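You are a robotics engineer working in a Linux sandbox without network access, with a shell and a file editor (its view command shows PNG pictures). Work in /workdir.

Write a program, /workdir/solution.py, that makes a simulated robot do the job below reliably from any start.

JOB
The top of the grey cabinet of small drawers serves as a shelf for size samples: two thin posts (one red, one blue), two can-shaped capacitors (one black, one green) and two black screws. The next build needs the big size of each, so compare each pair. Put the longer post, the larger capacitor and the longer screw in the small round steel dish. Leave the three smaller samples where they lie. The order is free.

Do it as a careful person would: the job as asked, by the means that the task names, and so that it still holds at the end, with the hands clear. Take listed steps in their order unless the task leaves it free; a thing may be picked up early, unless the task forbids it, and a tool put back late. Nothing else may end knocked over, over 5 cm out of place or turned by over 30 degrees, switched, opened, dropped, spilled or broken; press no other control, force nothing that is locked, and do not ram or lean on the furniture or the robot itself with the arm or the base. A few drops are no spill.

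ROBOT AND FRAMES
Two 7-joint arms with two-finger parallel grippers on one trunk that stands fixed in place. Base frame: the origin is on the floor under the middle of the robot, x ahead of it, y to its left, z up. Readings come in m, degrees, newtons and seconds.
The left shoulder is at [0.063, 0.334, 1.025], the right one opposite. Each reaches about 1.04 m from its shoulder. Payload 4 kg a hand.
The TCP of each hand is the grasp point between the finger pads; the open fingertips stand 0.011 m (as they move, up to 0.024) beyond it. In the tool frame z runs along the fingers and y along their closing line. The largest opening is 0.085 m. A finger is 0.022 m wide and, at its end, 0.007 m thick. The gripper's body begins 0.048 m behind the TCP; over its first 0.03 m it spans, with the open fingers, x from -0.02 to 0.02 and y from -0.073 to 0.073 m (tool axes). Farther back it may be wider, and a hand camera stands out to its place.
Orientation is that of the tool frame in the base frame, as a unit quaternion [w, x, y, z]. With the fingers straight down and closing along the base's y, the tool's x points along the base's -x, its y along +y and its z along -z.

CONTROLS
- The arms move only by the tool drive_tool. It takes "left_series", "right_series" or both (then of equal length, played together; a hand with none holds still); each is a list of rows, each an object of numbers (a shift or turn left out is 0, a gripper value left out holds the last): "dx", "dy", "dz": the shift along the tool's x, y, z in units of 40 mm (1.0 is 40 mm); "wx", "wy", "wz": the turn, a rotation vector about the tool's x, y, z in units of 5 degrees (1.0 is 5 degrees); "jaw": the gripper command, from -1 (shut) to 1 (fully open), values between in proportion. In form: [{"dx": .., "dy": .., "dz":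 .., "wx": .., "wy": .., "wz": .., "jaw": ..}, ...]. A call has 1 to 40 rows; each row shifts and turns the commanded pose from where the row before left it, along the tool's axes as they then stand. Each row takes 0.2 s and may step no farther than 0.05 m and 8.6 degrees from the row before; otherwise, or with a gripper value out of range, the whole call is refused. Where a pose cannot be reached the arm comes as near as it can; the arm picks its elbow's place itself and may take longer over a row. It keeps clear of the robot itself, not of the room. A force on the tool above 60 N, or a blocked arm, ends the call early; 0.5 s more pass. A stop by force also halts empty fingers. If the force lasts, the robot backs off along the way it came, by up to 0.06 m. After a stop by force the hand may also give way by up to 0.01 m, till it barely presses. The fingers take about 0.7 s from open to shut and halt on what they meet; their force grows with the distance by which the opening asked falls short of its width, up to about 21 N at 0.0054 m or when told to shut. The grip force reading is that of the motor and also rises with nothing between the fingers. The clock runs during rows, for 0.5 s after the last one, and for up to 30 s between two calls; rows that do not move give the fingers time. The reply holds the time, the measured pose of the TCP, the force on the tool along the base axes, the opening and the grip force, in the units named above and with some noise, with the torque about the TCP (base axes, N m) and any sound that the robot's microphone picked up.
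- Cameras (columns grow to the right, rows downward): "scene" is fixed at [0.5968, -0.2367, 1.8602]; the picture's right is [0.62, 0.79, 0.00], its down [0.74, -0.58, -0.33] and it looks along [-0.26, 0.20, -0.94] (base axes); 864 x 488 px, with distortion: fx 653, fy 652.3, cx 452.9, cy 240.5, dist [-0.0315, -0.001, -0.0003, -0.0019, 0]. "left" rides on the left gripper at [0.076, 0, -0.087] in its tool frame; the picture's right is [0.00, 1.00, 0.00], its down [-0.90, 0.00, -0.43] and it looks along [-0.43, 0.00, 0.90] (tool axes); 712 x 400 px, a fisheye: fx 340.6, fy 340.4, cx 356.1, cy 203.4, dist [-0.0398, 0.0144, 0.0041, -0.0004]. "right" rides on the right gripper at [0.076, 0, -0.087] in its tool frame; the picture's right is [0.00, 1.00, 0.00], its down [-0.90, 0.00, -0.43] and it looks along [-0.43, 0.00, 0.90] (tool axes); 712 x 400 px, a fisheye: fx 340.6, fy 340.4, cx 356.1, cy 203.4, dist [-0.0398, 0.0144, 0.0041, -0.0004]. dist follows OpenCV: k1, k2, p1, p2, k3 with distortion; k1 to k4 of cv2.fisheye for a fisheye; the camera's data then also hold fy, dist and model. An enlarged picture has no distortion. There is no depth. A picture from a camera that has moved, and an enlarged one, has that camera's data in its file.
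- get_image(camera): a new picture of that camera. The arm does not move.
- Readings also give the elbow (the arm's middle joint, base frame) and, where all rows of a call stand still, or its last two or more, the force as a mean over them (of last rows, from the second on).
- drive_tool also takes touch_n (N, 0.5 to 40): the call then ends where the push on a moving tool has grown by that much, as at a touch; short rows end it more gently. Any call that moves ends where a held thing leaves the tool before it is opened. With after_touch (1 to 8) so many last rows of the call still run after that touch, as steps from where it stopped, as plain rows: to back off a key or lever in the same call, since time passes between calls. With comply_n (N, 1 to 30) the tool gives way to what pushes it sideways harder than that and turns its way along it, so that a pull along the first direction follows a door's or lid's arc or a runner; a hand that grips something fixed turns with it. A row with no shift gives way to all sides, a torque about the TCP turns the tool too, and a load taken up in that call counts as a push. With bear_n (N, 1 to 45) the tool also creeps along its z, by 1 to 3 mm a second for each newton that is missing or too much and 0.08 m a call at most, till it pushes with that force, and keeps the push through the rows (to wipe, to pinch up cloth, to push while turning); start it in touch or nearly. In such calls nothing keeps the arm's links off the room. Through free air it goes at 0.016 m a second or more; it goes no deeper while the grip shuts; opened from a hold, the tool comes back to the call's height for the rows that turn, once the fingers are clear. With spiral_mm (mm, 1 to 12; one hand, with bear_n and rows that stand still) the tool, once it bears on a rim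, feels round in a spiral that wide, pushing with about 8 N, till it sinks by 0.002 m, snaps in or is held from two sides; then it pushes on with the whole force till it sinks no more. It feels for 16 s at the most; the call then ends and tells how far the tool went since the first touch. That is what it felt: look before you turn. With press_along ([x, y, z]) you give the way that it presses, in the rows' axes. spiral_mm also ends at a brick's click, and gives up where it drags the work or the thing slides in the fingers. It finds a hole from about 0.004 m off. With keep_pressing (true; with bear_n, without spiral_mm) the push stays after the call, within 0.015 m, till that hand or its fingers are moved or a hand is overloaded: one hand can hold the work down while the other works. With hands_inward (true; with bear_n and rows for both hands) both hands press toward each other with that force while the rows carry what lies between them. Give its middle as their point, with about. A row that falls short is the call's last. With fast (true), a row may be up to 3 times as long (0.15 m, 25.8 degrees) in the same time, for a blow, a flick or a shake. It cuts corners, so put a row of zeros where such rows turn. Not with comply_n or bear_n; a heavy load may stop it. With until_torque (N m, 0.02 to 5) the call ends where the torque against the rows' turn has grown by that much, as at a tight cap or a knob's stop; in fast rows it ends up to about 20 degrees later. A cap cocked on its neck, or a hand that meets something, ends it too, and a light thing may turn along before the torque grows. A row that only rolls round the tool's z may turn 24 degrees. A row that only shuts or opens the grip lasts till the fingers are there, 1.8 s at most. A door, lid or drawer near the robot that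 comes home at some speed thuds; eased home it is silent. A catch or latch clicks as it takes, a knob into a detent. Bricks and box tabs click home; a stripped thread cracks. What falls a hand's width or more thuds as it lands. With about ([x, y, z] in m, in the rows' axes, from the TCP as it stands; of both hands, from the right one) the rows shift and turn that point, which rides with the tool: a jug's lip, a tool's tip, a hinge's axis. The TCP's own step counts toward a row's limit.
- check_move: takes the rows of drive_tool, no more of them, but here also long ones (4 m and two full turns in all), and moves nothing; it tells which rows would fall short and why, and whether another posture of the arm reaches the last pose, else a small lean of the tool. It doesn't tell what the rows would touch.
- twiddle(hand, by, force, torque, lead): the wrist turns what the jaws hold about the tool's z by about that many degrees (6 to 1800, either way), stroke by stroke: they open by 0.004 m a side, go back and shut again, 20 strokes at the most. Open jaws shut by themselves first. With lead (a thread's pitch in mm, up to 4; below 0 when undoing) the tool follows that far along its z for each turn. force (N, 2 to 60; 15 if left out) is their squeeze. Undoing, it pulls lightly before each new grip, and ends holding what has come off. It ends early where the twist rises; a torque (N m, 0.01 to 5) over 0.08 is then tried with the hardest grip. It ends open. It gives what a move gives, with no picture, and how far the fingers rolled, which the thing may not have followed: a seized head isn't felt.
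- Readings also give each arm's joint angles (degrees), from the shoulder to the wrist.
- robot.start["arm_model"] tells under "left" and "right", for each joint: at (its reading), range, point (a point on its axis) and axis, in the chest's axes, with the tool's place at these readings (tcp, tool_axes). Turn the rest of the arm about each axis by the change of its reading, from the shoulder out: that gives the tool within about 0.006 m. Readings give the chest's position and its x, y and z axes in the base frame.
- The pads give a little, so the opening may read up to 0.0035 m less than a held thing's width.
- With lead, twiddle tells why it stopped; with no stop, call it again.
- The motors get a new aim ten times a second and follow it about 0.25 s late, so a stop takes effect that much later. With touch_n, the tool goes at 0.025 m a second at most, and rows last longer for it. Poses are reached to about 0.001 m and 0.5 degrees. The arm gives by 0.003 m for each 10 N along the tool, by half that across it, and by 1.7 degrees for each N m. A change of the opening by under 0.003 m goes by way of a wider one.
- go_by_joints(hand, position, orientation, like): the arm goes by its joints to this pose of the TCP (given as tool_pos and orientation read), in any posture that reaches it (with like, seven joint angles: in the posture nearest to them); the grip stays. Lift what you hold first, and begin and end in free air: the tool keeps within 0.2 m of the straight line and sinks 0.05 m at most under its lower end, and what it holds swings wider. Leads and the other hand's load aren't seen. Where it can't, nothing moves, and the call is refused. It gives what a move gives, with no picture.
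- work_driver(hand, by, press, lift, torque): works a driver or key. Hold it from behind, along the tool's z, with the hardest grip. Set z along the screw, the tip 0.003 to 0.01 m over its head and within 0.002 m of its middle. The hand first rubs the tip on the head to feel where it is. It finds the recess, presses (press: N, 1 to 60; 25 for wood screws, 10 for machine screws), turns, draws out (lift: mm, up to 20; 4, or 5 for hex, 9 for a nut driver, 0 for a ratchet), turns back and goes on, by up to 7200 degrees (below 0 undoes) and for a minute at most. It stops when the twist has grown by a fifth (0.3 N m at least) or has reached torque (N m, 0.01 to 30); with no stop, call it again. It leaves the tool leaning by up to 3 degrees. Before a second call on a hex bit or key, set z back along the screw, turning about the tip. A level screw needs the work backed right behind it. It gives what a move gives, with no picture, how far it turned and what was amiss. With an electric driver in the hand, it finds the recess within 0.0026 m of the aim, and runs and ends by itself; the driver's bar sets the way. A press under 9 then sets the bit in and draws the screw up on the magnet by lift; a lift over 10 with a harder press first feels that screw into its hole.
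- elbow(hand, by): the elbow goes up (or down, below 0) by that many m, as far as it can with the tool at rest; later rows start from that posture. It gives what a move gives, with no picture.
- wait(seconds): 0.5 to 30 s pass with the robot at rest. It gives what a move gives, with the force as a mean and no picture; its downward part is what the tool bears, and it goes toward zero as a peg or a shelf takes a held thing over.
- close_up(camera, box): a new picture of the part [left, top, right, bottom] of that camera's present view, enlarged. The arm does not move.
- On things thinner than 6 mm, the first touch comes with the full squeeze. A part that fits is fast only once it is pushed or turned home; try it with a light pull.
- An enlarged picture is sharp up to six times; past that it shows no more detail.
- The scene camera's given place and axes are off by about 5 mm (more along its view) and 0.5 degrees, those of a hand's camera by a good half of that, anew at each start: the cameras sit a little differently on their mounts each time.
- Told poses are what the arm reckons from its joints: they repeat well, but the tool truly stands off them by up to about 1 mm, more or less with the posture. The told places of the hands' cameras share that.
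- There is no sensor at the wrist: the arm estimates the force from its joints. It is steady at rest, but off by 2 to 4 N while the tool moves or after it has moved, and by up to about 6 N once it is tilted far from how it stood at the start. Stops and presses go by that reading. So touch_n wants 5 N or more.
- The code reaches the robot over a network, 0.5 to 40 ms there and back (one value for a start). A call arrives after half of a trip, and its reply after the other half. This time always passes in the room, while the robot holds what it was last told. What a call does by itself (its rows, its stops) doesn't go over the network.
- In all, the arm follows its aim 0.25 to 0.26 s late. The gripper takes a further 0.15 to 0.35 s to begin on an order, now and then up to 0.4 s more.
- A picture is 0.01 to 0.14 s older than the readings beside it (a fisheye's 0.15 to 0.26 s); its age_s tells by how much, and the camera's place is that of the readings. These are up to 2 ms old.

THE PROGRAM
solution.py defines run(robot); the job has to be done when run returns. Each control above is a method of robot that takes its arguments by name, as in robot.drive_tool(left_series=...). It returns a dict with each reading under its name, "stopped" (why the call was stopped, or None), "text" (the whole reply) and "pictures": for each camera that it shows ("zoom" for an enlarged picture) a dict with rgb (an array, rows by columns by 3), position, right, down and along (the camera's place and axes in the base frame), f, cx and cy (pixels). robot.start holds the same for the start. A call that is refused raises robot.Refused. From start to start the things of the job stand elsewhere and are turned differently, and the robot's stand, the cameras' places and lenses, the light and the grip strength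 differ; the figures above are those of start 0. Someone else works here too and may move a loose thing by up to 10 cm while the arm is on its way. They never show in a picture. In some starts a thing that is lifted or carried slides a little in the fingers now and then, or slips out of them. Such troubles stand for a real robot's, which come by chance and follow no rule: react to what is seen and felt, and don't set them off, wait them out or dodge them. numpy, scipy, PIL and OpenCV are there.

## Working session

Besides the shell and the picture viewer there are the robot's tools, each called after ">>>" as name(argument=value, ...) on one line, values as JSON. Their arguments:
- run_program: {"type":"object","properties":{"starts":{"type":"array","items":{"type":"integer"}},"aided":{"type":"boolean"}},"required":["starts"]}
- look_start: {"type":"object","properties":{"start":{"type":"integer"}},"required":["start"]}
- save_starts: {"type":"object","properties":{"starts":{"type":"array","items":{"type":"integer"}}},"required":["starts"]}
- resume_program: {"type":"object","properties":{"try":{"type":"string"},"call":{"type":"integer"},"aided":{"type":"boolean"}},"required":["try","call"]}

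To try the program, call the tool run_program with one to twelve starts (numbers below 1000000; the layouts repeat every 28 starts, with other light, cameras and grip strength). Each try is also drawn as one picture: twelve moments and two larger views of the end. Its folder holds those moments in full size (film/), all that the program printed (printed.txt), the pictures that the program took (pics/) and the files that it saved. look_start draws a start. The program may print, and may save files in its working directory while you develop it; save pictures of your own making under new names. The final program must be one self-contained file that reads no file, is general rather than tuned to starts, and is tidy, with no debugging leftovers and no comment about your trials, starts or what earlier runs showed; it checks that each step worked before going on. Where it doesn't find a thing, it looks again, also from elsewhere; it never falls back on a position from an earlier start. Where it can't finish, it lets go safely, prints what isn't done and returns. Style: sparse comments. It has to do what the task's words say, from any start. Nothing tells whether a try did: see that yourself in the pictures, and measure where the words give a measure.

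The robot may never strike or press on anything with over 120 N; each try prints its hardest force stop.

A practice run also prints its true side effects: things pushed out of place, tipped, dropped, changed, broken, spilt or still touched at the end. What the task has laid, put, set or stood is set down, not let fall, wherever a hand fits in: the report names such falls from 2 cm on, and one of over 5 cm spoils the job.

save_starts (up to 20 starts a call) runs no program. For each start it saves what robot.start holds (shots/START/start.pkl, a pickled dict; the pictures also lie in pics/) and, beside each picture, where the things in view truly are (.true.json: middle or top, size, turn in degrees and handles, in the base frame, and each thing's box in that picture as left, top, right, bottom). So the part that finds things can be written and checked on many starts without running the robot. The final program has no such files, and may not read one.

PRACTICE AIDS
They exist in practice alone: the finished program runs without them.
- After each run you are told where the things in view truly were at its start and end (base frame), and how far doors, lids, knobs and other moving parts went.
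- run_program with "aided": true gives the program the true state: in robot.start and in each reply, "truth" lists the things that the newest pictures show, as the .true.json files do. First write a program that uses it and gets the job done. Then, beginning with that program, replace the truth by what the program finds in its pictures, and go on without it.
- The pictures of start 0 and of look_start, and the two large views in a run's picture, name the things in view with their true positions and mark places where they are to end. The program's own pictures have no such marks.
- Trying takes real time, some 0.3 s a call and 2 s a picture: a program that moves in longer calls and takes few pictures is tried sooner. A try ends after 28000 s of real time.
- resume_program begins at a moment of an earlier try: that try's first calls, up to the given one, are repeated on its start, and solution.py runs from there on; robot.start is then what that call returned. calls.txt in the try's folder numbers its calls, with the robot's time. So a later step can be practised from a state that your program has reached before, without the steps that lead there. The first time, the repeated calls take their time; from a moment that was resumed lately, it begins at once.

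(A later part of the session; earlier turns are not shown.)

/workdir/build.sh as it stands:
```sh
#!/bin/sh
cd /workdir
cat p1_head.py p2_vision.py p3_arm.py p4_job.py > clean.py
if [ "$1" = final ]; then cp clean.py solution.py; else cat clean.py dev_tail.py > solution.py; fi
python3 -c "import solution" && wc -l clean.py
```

View /workdir/v/m.png

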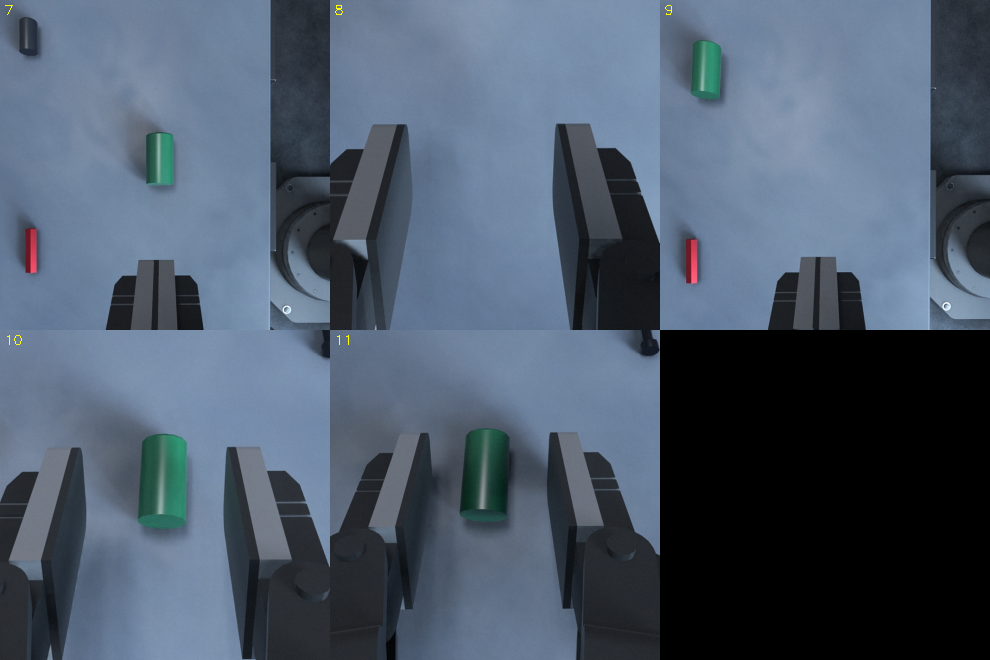

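```bash
cd /workdir && ./build.sh final && md5sum solution.py clean.py && awk 'length>120' solution.py | wc -l && (python3 -m pyflakes solution.py 2>&1 | head) ; cat p4_job.py
```

```text
1267 clean.py
cf35033b60a1d9f308059c89315f74dd  solution.py
cf35033b60a1d9f308059c89315f74dd  clean.py
0
python3.13: No module named pyflakes


# ---------------------------------------------------------------- the job

class Job:
    def __init__(self, robot):
        self.robot = robot
        self.left, self.right = Arm(robot, 'left'), Arm(robot, 'right')
        self.samples, self.wanted, self.felt, self.freed = [], [], {}, {}
        self.shelf = self.dish = self.load = None

    def level(self, place):
        """The height of a surface: as felt, else as seen."""
        floor = self.felt.get('dish', self.dish.rim - 0.35 * self.dish.radius)
        return self.felt.get(place, {'shelf': self.shelf.z, 'dish': floor, 'bench': floor - 0.004}[place])

    @property
    def out(self):
        """The way along the shelf toward the dish."""
        return self.side * unit(self.shelf.angle + 90)

    @property
    def across(self):
        return unit(self.shelf.angle)

    @property
    def yaw(self):
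        return heading(-self.out)

    def beyond(self, across, distance):
        """A place past the shelf's end on the side of the dish."""
        return self.shelf.world(across, self.side * (self.shelf.half[1] + distance))

    def others(self, sample, place):
        return [s for s in self.samples if s is not sample and s.place == place]

    # ---- getting about

    def clearance(self, pose, gap):
        points, radii = hand_balls(pose, gap)
        return np.min(self.shelf.distance(points, self.level('bench')) - radii)

    def travel(self, arm, goal, gap=None, height=0.09):
        """Up, over and down, at least that high above the bench, and over the cabinet if it is in the way."""
        z = max(arm.at[2], goal[2], self.level('bench') + height)
        line = np.linspace(at_height(arm.at, z), at_height(goal, z), 25)
        room = [self.clearance(p, max(arm.gap, gap or 0)) for p in line]
        if min(room) < max(0.002, min(room[0], room[-1], 0.018) - 0.002):
            z = max(z, self.shelf.z + 0.06)
        self.drive(arm, at_height(arm.at, z), at_height(goal, z), goal, gap=gap)

    def drive(self, arm, *way, **options):
        stopped = arm.move(*map(arm.drawn_in, way[:-1]), way[-1], **options)
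        if stopped and 'left the tool' not in stopped:
            raise Trouble(f'the {arm.side} arm was {stopped}')

    def park(self, arm):
        aside = 0.15 * np.sign(arm.shoulder[1])
        pose = arm.stance(arm.shoulder[:2] + [0.28, aside], self.shelf.z + 0.1, self.yaw if arm is self.main else 0, 0)
        if arm.at[2] < self.level('bench') + 0.025:
            with suppress(Trouble):
                arm.back_off(0.025)
        if arm.tangled:
            clear = shifted(arm.at, 0.12 * unit(heading(pose[:2] - arm.at[:2])))
            with suppress(Trouble):
                self.drive(arm, arm.drawn_in(at_height(clear, self.shelf.z + 0.17)))
            if arm.at[2] < self.shelf.z + 0.08:
                raise Trouble(f'the {arm.side} arm does not get clear')
            arm.swing(raised(pose, 0.07))
        if np.linalg.norm(pose[:3] - arm.at[:3]) > 0.02:
            self.travel(arm, pose, gap=0)

    def watch(self, arm, xy, z, half, height, aside=0.0):
        """Take the hand to where the square shows ahead of the fingers."""
        for back, inward, lean in product((0.015, 0.04, 0.08, 0.13, 0.2), (0, 0.05, 0.1), (25, 35, 45, 10)):
            spot = xy + (half + back) * self.out + (aside - inward) * self.across
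            pose = arm.stance(spot, z + height, self.yaw, lean)
            if arm.reaches(pose) and self.clearance(pose, 0) > 0.012:
                self.travel(arm, pose, gap=None if self.load else 0)
                arm.calibrate()
                return True
        return False

    # ---- finding the shelf, the samples and the dish

    def look_round(self, ahead, aside):
        """Pictures from all cameras, with the hands that far from where they began."""
        for arm in (self.left, self.right):
            goal = arm.stance(arm.home[:2] + [ahead, aside * np.sign(arm.shoulder[1])], arm.home[2], 0, 25)
            with suppress(Trouble):
                self.drive(arm, at_height(arm.at, goal[2]), goal, gap=0)
        return [self.robot.get_image(camera=c)['pictures'][c] for c in ('scene', 'left', 'right')]

    def get_bearings(self):
        """The samples to fetch, once shelf and dish are known."""
        for step in (None, (0.13, 0.08), (0.09, 0.17), (0.06, 0.02)):
            pics = self.look_round(*step) if step else list(self.robot.start['pictures'].values())
            dish = locate_dish([TopView(pic, (0.55, 0.0), 0.75, 0.6, 0.002) for pic in pics])
            seed = locate_samples(pics, dish.rim) if dish else None
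            if seed is None:
                continue
            self.dish, self.shelf = dish, Shelf(seed[:2], np.array([0.15, 0.3]), 0.0, seed[2])
            self.side = 1 if dish.xy[1] > seed[1] else -1
            self.main, self.helper = (self.left, self.right)[::self.side]
            with suppress(Trouble):
                if self.survey_shelf(seed) and self.survey_dish():
                    return self.wanted
            self.withdraw()
        raise Trouble('the six samples and the dish could not be made out')

    def overview(self, xy, points):
        pose = self.helper.stance(xy - 0.06 * self.across, self.shelf.z + 0.145, self.shelf.angle, 12)
        self.travel(self.helper, pose, gap=0)
        self.helper.calibrate()
        return self.helper.look(points)

    def survey_shelf(self, seed):
        """Outline the shelf, measure the samples from two places and pick the bigger of each pair."""
        self.park(self.main)
        wide = self.overview(seed[:2], square(seed, seed[2], 0.3))
        shelf = outline(wide, seed, seed[2])
        if not shelf:
            return False
        self.shelf, sightings = shelf, []
        corners = [[*shelf.world(*c), shelf.z] for c in vertices(np.array([-shelf.half - 0.01, shelf.half + 0.01]))]
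        for across, along in ((0, 0.05), (0, -0.05), (0.04, 0), (-0.04, 0.1), (-0.04, -0.1)):
            pic = self.overview(shelf.world(across, self.side * along), corners)
            view = TopView(pic, shelf.xy, shelf.z + 0.003, shelf.half[1], 0.0004)
            pairs = measure_pairs(view, shelf, 0.0045) or measure_pairs(view, shelf, 0.0065)
            if pairs:
                sightings.append([(s, view.ray(s.xy)) for pair in pairs.values() for s in pair])
            if len(sightings) == 2:
                break
        else:
            return False
        z = np.median([meet(a, b)[0][2] - s.width / 2 for (s, a), (_, b) in zip(*sightings)])
        self.shelf = outline(wide, seed, z) or Shelf(shelf.xy, shelf.half, shelf.angle, z)
        for s, (eye, way) in sightings[1]:
            scale = (eye[2] - z - s.width / 2) / (eye[2] - view.z)
            s.xy, s.length, s.width = eye[:2] + scale * (s.xy - eye[:2]), scale * s.length, scale * s.width
        self.samples = [s for s, _ in sightings[1]]
        self.wanted = [pairs[name][1] for name in LANES]
        for name, (small, big) in pairs.items():
            big.name = name
            print(f'{name}: {big} against {small}')
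        self.park(self.helper)
        return True

    def survey_dish(self):
        views = []
        for aside in (0.06, -0.06, 0.0, -0.12):
            if self.watch(self.main, self.dish.xy, self.dish.rim, 0.07, 0.14, aside):
                pic = self.main.look(square(self.dish.xy, self.dish.rim, 0.14))
                views.append(TopView(pic, self.dish.xy, self.dish.rim, 0.16, 0.0007))
            dish = locate_dish(views)
            if dish:
                self.dish = dish
                return True
        return False

    def see_dish(self, half=0.07):
        """Bring the dish's place up to date from where the hand is."""
        dish = self.dish
        view = TopView(self.main.look(square(dish.xy, dish.rim, half)), dish.xy, dish.rim, half, 0.0006)
        found = [xy for xy, radius, _ in find_circles(view, [dish.radius]) if abs(radius - dish.radius) < 0.004]
        if found:
            for s in self.samples:
                if s.place == 'dish':
                    s.xy = s.xy + found[0] - dish.xy
            dish.xy = found[0]
        return bool(found)

    def over_dish(self):
        """Whether the hand, which hides most of the rim when it is low, still has the dish round it."""
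        view = self.main.view(self.dish.xy, self.dish.rim, 0.05)
        inside = view.seen & (apart(view.grid, self.dish.xy) < self.dish.radius - 0.005)
        return np.sum(view.wood() * inside) < 0.3 * inside.sum()

    def find_dish(self):
        for half, height, aside in ((0.06, 0.08, 0), (0.15, 0.16, 0), (0.15, 0.2, -0.08), (0.2, 0.28, 0.06)):
            if self.watch(self.main, self.dish.xy, self.dish.rim, half, height, aside) and self.see_dish(half + 0.04):
                return
        raise Trouble('the dish is not to be seen')

    # ---- finding a sample again

    def allowed(self, view, sample, place):
        """Where in the view the sample may be taken to lie."""
        if place == 'dish':   # its wall mirrors dark streaks
            return apart(view.grid, self.dish.xy) < (0.7 if sample.colour == 'black' else 0.92) * self.dish.radius
        if place == 'bench':
            bench = view.seen & (self.shelf.inset(view.grid) < 0.002)
            window = view.square(0.01 + 3.5 * sample.width).shape
            return bench & (cv2.blur((view.wood() - 0.6) * bench, window) > 0)   # bare wood has to lie round it
        alike = [s for s in self.others(sample, place) if s.colour == sample.colour]
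        return np.all([self.shelf.inset(view.grid) > 0.003] + [s.distance(view.grid) > 0.002 for s in alike], 0)

    def sight(self, arm, sample, place, xy, half, partly=False):
        """Look for the sample from where the hand is; the view if it is there."""
        view = arm.view(xy, self.level(place) + sample.width / 2, half)
        from_rim = self.dish.beside(view)
        if place == 'bench':
            view.seen &= from_rim > 0.001
        allowed = self.allowed(view, sample, place)
        if partly:
            found = find_part(view, sample, allowed, from_rim < 0.002)
        else:
            found = find_sample(view, sample, allowed, 0.2 if place == 'shelf' else 0.6)
        if found:
            sample.xy, sample.angle, sample.place = *found, place
        return view if found else None

    def inspect(self, arm, sample, aside=0.0):
        """A close look at the sample's last known place; the view if it is there."""
        place = sample.place
        xy = self.dish.xy if place == 'dish' else sample.xy
        if not self.watch(arm, xy, self.level(place), 0.04, 0.045 if place == 'shelf' else 0.09, aside):
            return None
        if place != 'shelf' and apart(xy, self.dish.xy) < 0.1 and not self.see_dish() and place == 'dish':
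            self.find_dish()
        xy, half = (self.dish.xy, 0.045) if place == 'dish' else (xy, 0.07)
        return self.sight(arm, sample, place, xy, half)

    def look_under_rim(self, sample):
        """Whether a part of the sample shows from under the dish's rim."""
        dish = self.dish
        return any(self.watch(self.main, dish.xy, dish.rim, half, 0.08, aside) and self.see_dish()
                   and self.sight(self.main, sample, 'bench', dish.xy, 0.07, partly=True)
                   for half, aside in ((0.06, 0.0), (0.06, -0.13), (0.06, 0.13), (0.16, 0.0)))

    def search(self, sample):
        """Go over the shelf, the dish and the bench, the likeliest places first."""
        shelf, last, last_place = self.shelf, sample.xy, sample.place
        spots = [('shelf', shelf.world(0, v)) for v in np.linspace(-1, 1, 3) * (shelf.half[1] - 0.08)]
        spots += [('bench', self.beyond(u, d)) for u in (-0.09, 0.07) for d in (0.08, 0.24, 0.4)]
        spots += [('bench', shelf.world(-shelf.half[0] - 0.06, self.side * v)) for v in (0.15, 0.0, -0.15)]
        spots += [('dish', self.dish.xy)]
        spots.sort(key=lambda spot: apart(spot[1], last) + 0.5 * abs(self.level(spot[0]) - self.level(last_place)))
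        for aside, (place, xy) in product((0.0, -0.07), spots):
            height = 0.1 if place == 'shelf' else 0.28
            if place == 'dish':
                sample.place = place
            elif not (self.watch(self.main, xy, self.level(place), 0.1, height, aside)
                      and self.sight(self.main, sample, place, xy, 0.115)):
                continue
            view = self.inspect(self.main, sample, aside / 2) or self.inspect(self.main, sample, 0.03)
            if view:
                return view
        if sample not in self.freed and self.look_under_rim(sample) and self.free_from_dish(sample):
            return self.inspect(self.main, sample) or self.search(sample)
        sample.xy, sample.place = last, last_place
        raise Trouble(f'the {sample.name} is not to be seen')

    # ---- picking up

    def obstacles(self, sample, view):
        """What lies round the sample, as rows of x, y, z, radius."""
        z, rows = self.level(sample.place), [np.zeros((0, 4))]
        for s in self.others(sample, sample.place):
            if apart(s.xy, sample.xy) < 0.06 and s.place == 'shelf':
                found = find_sample(view, s, s.distance(view.grid) < 0.006)
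                if found and apart(found[0], s.xy) < 0.006:
                    s.xy, s.angle = found
            rows.append(np.column_stack([s.spine(), np.tile([z + s.width / 2, s.width / 2 + 0.0005], (13, 1))]))
        if sample.place == 'bench':
            rim = self.dish.xy + self.dish.radius * unit(np.arange(0, 360, 4)).T
            rows.append(np.column_stack([rim, np.tile([self.dish.rim, 0.001], (len(rim), 1))]))
            wood = view.wood()
            clutter = cv2.morphologyEx(((wood < 0.3) & view.seen).astype(np.uint8), cv2.MORPH_OPEN, view.square(0.003))
            points = view.grid[::12, ::12][clutter[::12, ::12] > 0]
            edge = np.percentile(view.grid[view.seen & (wood > 0.5)] @ self.across, 2)   # the bench ends here
            points = points[(sample.distance(points) > 0.005) & (self.shelf.inset(points) < -0.006)
                            & (apart(points, self.dish.xy) > self.dish.radius + 0.008) & (points @ self.across > edge)]
            rows += [np.column_stack([points, np.tile([z + h, 0.002], (len(points), 1))]) for h in (0.003, 0.015, 0.03)]
        return np.concatenate(rows)

    def grips(self, arm, sample):
        """Ways to take the sample, across it or by its ends, with how awkward each is."""
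        z, reach = self.level(sample.place), sample.length / 2 - 0.004
        kinds = [(0, sample.width, margin, along, 4 * (0.02 - margin) / 0.02 + 2 * abs(along) / reach)
                 for margin in (0.02, 0.011, 0.006) for along in np.linspace(-reach, reach, 5)]
< truncated lines 287-296 >
            cost += abs(lean - (10 if turn == 90 else 26)) / 16 + abs(wrap(yaw - self.yaw)) / 60
            grip = Grip(pose, lean, width, width + margin)
            grip.pose = backed(pose, -grip.lag(grip.gap))
            yield cost, grip

    def plan(self, arm, sample, obstacles):
        """The plainest grip that leaves room round the fingers, else the one with the most; None if out of reach."""
        best, least, on_bench = None, np.inf, sample.place == 'bench'
        for cost, grip in sorted(self.grips(arm, sample), key=lambda g: g[0]):
            if cost >= least:
                break
            way = grip.pose, backed(grip.pose, 0.025), raised(backed(grip.pose, 0.025), 0.05 * on_bench)
            if not all(map(arm.reaches, way)) or on_bench and min(self.clearance(p, grip.gap) for p in way) < 0.003:
                continue
            points = (obstacles[:, :3] - grip.pose[:3]) @ axes(grip.pose)
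            room = [box_distance(points, *box) for box in hand_boxes(grip.gap, grip.width)]
            room += [np.linalg.norm(points - ball[:3], axis=1) - ball[3] for ball in BALLS]
            grip.room = np.min(room - obstacles[:, 3], initial=0.004)
            cost += 1000 * (0.004 - grip.room) + 3000 * max(0, 0.0015 - grip.room)
            if cost < least and not (on_bench and grip.room < -0.003):
                best, least = grip, cost
        return best

    def feel_bench(self, sample):
        """Touch the bench on a free spot; its height."""
        arm = self.main
        xy = max((self.beyond(u, d) for u in (-0.06, 0.0, 0.06) for d in (0.1, 0.15)),
                 key=lambda xy: min(apart(xy, self.dish.xy) - self.dish.radius, sample.distance(xy)))
        pose = arm.stance(xy, self.level('bench'), self.yaw, 25)
        self.travel(arm, raised(pose, 0.03))
        if not arm.feel(raised(pose, -0.03)):
            raise Trouble('the bench is not to be felt')
        self.felt['bench'] = lowest(arm.at)[2] + 0.0007
        arm.rise(0.03)
        return self.felt['bench']

    def free_from_dish(self, sample):
        """Slide the dish a little way off a sample that lies close by its rim; whether that was tried."""
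        arm, dish = self.main, self.dish
        if sample in self.freed or sample.distance(dish.xy) > dish.radius + 0.012:
            return False
        self.freed[sample] = np.zeros(2)
        bench = self.felt.get('bench') or self.feel_bench(sample)
        self.watch(arm, dish.xy, dish.rim, 0.06, 0.12)
        view = arm.view(dish.xy, bench, 0.08)
        taken = view.grid[view.seen & (view.wood() < 0.3) & (dish.beside(view) > 0.004)]
        away = heading(dish.xy - min(sample.spine(), key=lambda xy: apart(xy, dish.xy)))
        for turn, lean, flip in product((0, 25, -25, 50, -50), (15, 0, -10), (180, 0)):
            way, z = unit(away + turn), bench + max(sample.width, 0.007) + 0.002 + PAD * abs(unit(lean)[1])
            pose = arm.unwound(np.array([*(dish.xy - (dish.radius + PAD) * way), z, away + turn + flip, *(lean * way)]))
            start, end = shifted(pose, -0.008 * way), shifted(pose, SLIDE * way)
            above = raised(start, 0.05)
            if (np.sum(apart(taken, dish.xy + SLIDE * way) < dish.radius + 0.003) * view.res**2 < 3e-5
                    and apart(sum(self.freed.values()), -SLIDE * way) < 1.4 * SLIDE
                    and all(arm.reaches(p) and self.clearance(p, 0) > 0.006 for p in (above, start, end))):
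                self.travel(arm, above, gap=0)
                if not arm.move(start, step=0.005, touch_n=10):
                    arm.move(end, step=0.004, touch_n=10)
                    self.freed[sample] = max(0, (arm.at - pose)[:2] @ way) * way
                back = shifted(arm.at, -0.006 * way)
                self.drive(arm, back, raised(back, 0.05), step=0.01)
                self.find_dish()
                break
        return True

    def drift(self, arm, sample):
        """How far the sample now shows from where it was; None if it has been moved."""
        xy, angle = sample.xy, sample.angle
        view = self.sight(arm, sample, sample.place, xy, 0.04)
        if not view:
            return None
        drift = sample.xy - xy
        if apart(view.eye, xy) > 0.7 * (view.eye[2] - view.z):   # a flat view tells only left from right
            sideways = unit(arm.at[3] + 90)
            drift = sideways * (drift @ sideways)
        sample.xy = xy + drift
        return drift if np.linalg.norm(drift) < 0.008 and abs(wrap(sample.angle - angle, 180)) < 15 else None

    def reach_round(self, arm, sample, grip, checked):
        """Bring the open fingers down on both sides of the sample until they touch; whether all went as planned."""
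        on_bench = sample.place == 'bench'
        margin = 0.002 if on_bench else 0.008 if 'shelf' in self.felt else 0.016
        near = backed(raised(grip.pose, margin), 0.025 - margin)
        self.travel(arm, raised(near, 0.05 * on_bench), gap=grip.gap)
        if on_bench and arm.move(near, step=0.005, touch_n=10):
            return False
        drift = self.drift(arm, sample) if checked else np.zeros(2)
        if drift is None:
            return False
        pose = shifted(grip.pose, drift)
        if arm.move(raised(pose, margin), step=0.005, touch_n=10) or not arm.feel(raised(pose, -0.022)):
            return False
        return not checked or self.drift(arm, sample) is not None

    def pick(self, arm, sample, grip, checked):
        """Shut the fingers on the sample and lift it; whether it is held."""
        if not self.reach_round(arm, sample, grip, checked):
            arm.back_off(0.025)
            return False
        surface = lowest(arm.at)[2] + grip.lag(grip.gap) + 0.0007
        # The tips have to stay on the surface as they shut, or they ride over a thin thing.
        growth = grip.lag(grip.gap) - grip.lag(grip.width)
        if growth > 0.0012:
            arm.move(backed(arm.at, growth))
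        if grip.gap > grip.width + 0.01:
            arm.move(gap=grip.width + 0.004)
        arm.move(gap=0)
        if not arm.holding or arm.gap > grip.width + 0.005:
            print(f'the fingers missed the {sample.name}')
            self.let_go(arm, grip.gap)
            return False
        self.load = Load(arm, arm.at, arm.axes.T @ ([*sample.xy, surface + sample.width / 2] - arm.at[:3]))
        arm.back_off(0.025)
        if arm.holding:
            self.felt.setdefault(sample.place, surface)
        return arm.holding

    # ---- carrying and setting down

    def let_go(self, arm, gap=None):
        arm.move(gap=gap or arm.gap + 0.005)
        self.load = None
        arm.back_off(0.03)

    def set_down(self, arm, pose):
        self.travel(arm, raised(pose, 0.025), height=0.04)
        arm.feel(raised(pose, -0.015))
        arm.rise(0.001)
        self.let_go(arm)

    def bring_nearer(self, sample):
        """Lay what the helper holds on a free spot of the shelf that the main arm reaches."""
        arm, shelf = self.helper, self.shelf
        spots = [shelf.world(u, self.side * v) for v in (0.0, 0.04, -0.04, 0.08, -0.08) for u in (-0.035, 0.0, 0.035)]
        for xy in spots:
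            pose = shifted(self.load.pose, xy - sample.xy)
            if arm.reaches(raised(pose, 0.03)) and all(s.distance(xy) > 0.04 for s in self.others(sample, 'shelf')):
                break
        else:
            raise Trouble(f'no free spot on the shelf for the {sample.name}')
        self.set_down(arm, pose)
        sample.xy = xy

    def leave_shelf(self, sample, lean):
        """Carry low along a free lane, then straight down to the bench, and never high over the dish."""
        arm, shelf = self.main, self.shelf
        start = lowest(arm.at)[:2]
        ahead = min(self.side * shelf.local(start)[1] + 0.03 - shelf.half[1], -0.02)
        routes = [np.array([start, self.beyond(lane, ahead), self.beyond(lane, -0.02), self.beyond(across, 0.085)])
                  for lane in np.linspace(-1, 1, 9) * (shelf.half[0] - 0.03) for across in np.linspace(-0.08, 0.08, 9)]

        def cost(route):
            points = np.linspace(route[:-1], route[1:], 30).reshape(-1, 2)
            fall = np.linspace(route[2], 1.4 * route[3] - 0.4 * route[2], 20)
            return (0.3 * apart(route[:-1], route[1:]).sum() + 0.1 * abs(shelf.local(route[3])[0])
                    - min([0.02] + [s.distance(points).min() for s in self.others(sample, 'shelf')])
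                    - min(0.045, apart(fall, self.dish.xy).min() - self.dish.radius))

        _, entry, end, spot = min(routes, key=cost)
        lift = 0.025 if np.abs(arm.stance(end, 0, self.yaw, lean)[3:] - arm.at[3:]).max() > 45 else 0
        way = (end, shelf.z + 0.025 + lift), (spot, shelf.z + 0.025), (spot, self.dish.rim + 0.03)
        above = at_height(arm.at, max(arm.at[2], shelf.z + 0.025) + lift)
        self.drive(arm, above, shifted(above, entry - start), *(arm.stance(*p, self.yaw, lean) for p in way))

    def leave_bench(self, lean):
        """Carry low, away from the cabinet, until there is room to turn the hand."""
        arm = self.main
        low = at_height(arm.at, self.dish.rim + 0.025)
        xy = low[:2] + max(0, (self.beyond(0, 0.1) - low[:2]) @ self.out) * self.out
        self.drive(arm, low, shifted(low, (xy - low[:2]) / 2), arm.stance(xy, low[2], self.yaw, lean))

    def put_in_dish(self, sample, grip):
        arm, dish = self.main, self.dish
        crosswise = grip.width < sample.length
        lean = np.clip(grip.lean, 25, 45) if crosswise else 25
        if sample.place == 'shelf' or (sample.xy - self.beyond(0, 0)) @ self.out < 0:
            self.leave_shelf(sample, lean)
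        else:
            self.leave_bench(lean)
        pose = arm.stance((0, 0), 0, self.yaw, lean)
        overhang = (pose[:3] + axes(pose) @ self.load.middle)[:2] @ self.out
        aim = -0.7 * overhang * self.out + crosswise * LANES[sample.name] * self.across
        just_found = False
        for _ in range(6):
            if arm.holding:
                self.travel(arm, arm.stance(dish.xy + aim, dish.rim + 0.025, self.yaw, lean), height=0.04)
            if not arm.holding:
                return
            before = dish.xy
            just_found = not (self.see_dish() or just_found)
            if just_found:
                self.find_dish()
            if just_found or apart(before, dish.xy) > 0.01:
                continue
            pose = arm.stance(dish.xy + aim, self.level('dish'), self.yaw, lean)
            crowded = 'dish' in self.felt and not LANES[sample.name]
            self.drive(arm, at_height(pose, arm.at[2]), raised(pose, 0.018), step=0.012)
            touched = arm.feel(raised(pose, 0.005 if crowded else -0.022))
            if not arm.holding:
                return
            if (touched or crowded) and self.over_dish():
                if touched:
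                    self.felt['dish'] = min(lowest(arm.at)[2] + 0.0007, self.felt.get('dish', np.inf))
                    arm.rise(0.001)
                self.let_go(arm)
                sample.place, sample.xy = 'dish', dish.xy + aim
                return
            arm.rise(0.04)
        raise Trouble(f'the {sample.name} could not be set down in the dish')

    def note_slip(self, arm, sample):
        """Take the sample to lie under the hand, unless that is still near where it was picked up."""
        print(f'the {sample.name} left the fingers')
        self.load, tip = None, lowest(arm.at)
        if tip[2] < self.shelf.z - 0.02 or self.shelf.inset(tip[:2]) < -0.1:
            sample.place, sample.xy = 'dish' if apart(tip, self.dish.xy) < self.dish.radius else 'bench', tip[:2]
        if tip[2] < self.level(sample.place) + 0.02:
            arm.rise(0.03)

    def fetch(self, sample):
        """Work on the sample until it is seen in the dish."""
        misses = 0
        for _ in range(14):
            if self.main.tangled:
                self.park(self.main)
            before = sample.xy
            view = self.inspect(self.main, sample) or self.search(sample)
            if sample.place == 'dish':
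                return
            if sample.place == 'bench' and 'bench' not in self.felt:
                self.feel_bench(sample)
                continue
            misses = 0 if apart(before, sample.xy) > 0.005 else misses
            obstacles = self.obstacles(sample, view)
            arm, grip = self.main, self.plan(self.main, sample, obstacles)
            if sample.place == 'bench' and (misses or not grip or grip.room < 0.0015) and self.free_from_dish(sample):
                continue
            if sample.place == 'shelf' and (not grip or grip.room < 0):
                other = self.plan(self.helper, sample, obstacles)
                if other and (not grip or other.room > grip.room + 0.002):
                    arm, grip = self.helper, other
                    self.park(self.main)
            if not grip:
                raise Trouble(f'no hand gets at the {sample.name}')
            if not self.pick(arm, sample, grip, checked=misses < 2):
                misses += 1
            elif arm is self.main:
                self.put_in_dish(sample, grip)
            else:
                self.bring_nearer(sample)
            if self.load:
                self.note_slip(arm, sample)
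            self.park(self.helper)
        raise Trouble(f'the {sample.name} could not be brought to the dish')

    def withdraw(self):
        """Put back what a hand still holds, and park both."""
        if self.load and self.load.arm.holding:
            arm = self.load.arm
            try:
                self.set_down(arm, self.load.pose)
            except Trouble:
                arm.move(at_height(arm.at, self.level('bench') - 0.02), step=0.005, touch_n=6)
                self.let_go(arm)
        self.load = None
        if self.shelf:
            self.park(self.helper)
            self.park(self.main)

    def missing(self):
        """The wanted samples that do not show in the dish."""
        self.find_dish()
        left = [s for s in self.wanted if not self.sight(self.main, s, 'dish', self.dish.xy, 0.045)]
        return [s for s in left if s.place != 'dish' or not self.inspect(self.main, s, -0.03)]


def run(robot):
    job, undone = Job(robot), list(LANES)

    def attempt(step, *arguments):
        try:
            return step(*arguments)
        except (Trouble, robot.Refused, ValueError, IndexError) as trouble:
            print(trouble)
            if step != job.withdraw:
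                attempt(job.withdraw)

    todo = attempt(job.get_bearings) or []
    for _ in range(3):
        for sample in todo:
            attempt(job.fetch, sample)
        if todo:
            left = attempt(job.missing)
            todo = todo if left is None else left
            undone = [s.name for s in todo]
    attempt(job.withdraw)
    print('not done: no bigger ' + ', '.join(undone) + ' seen in the dish' if undone else 'all three are in the dish')
```

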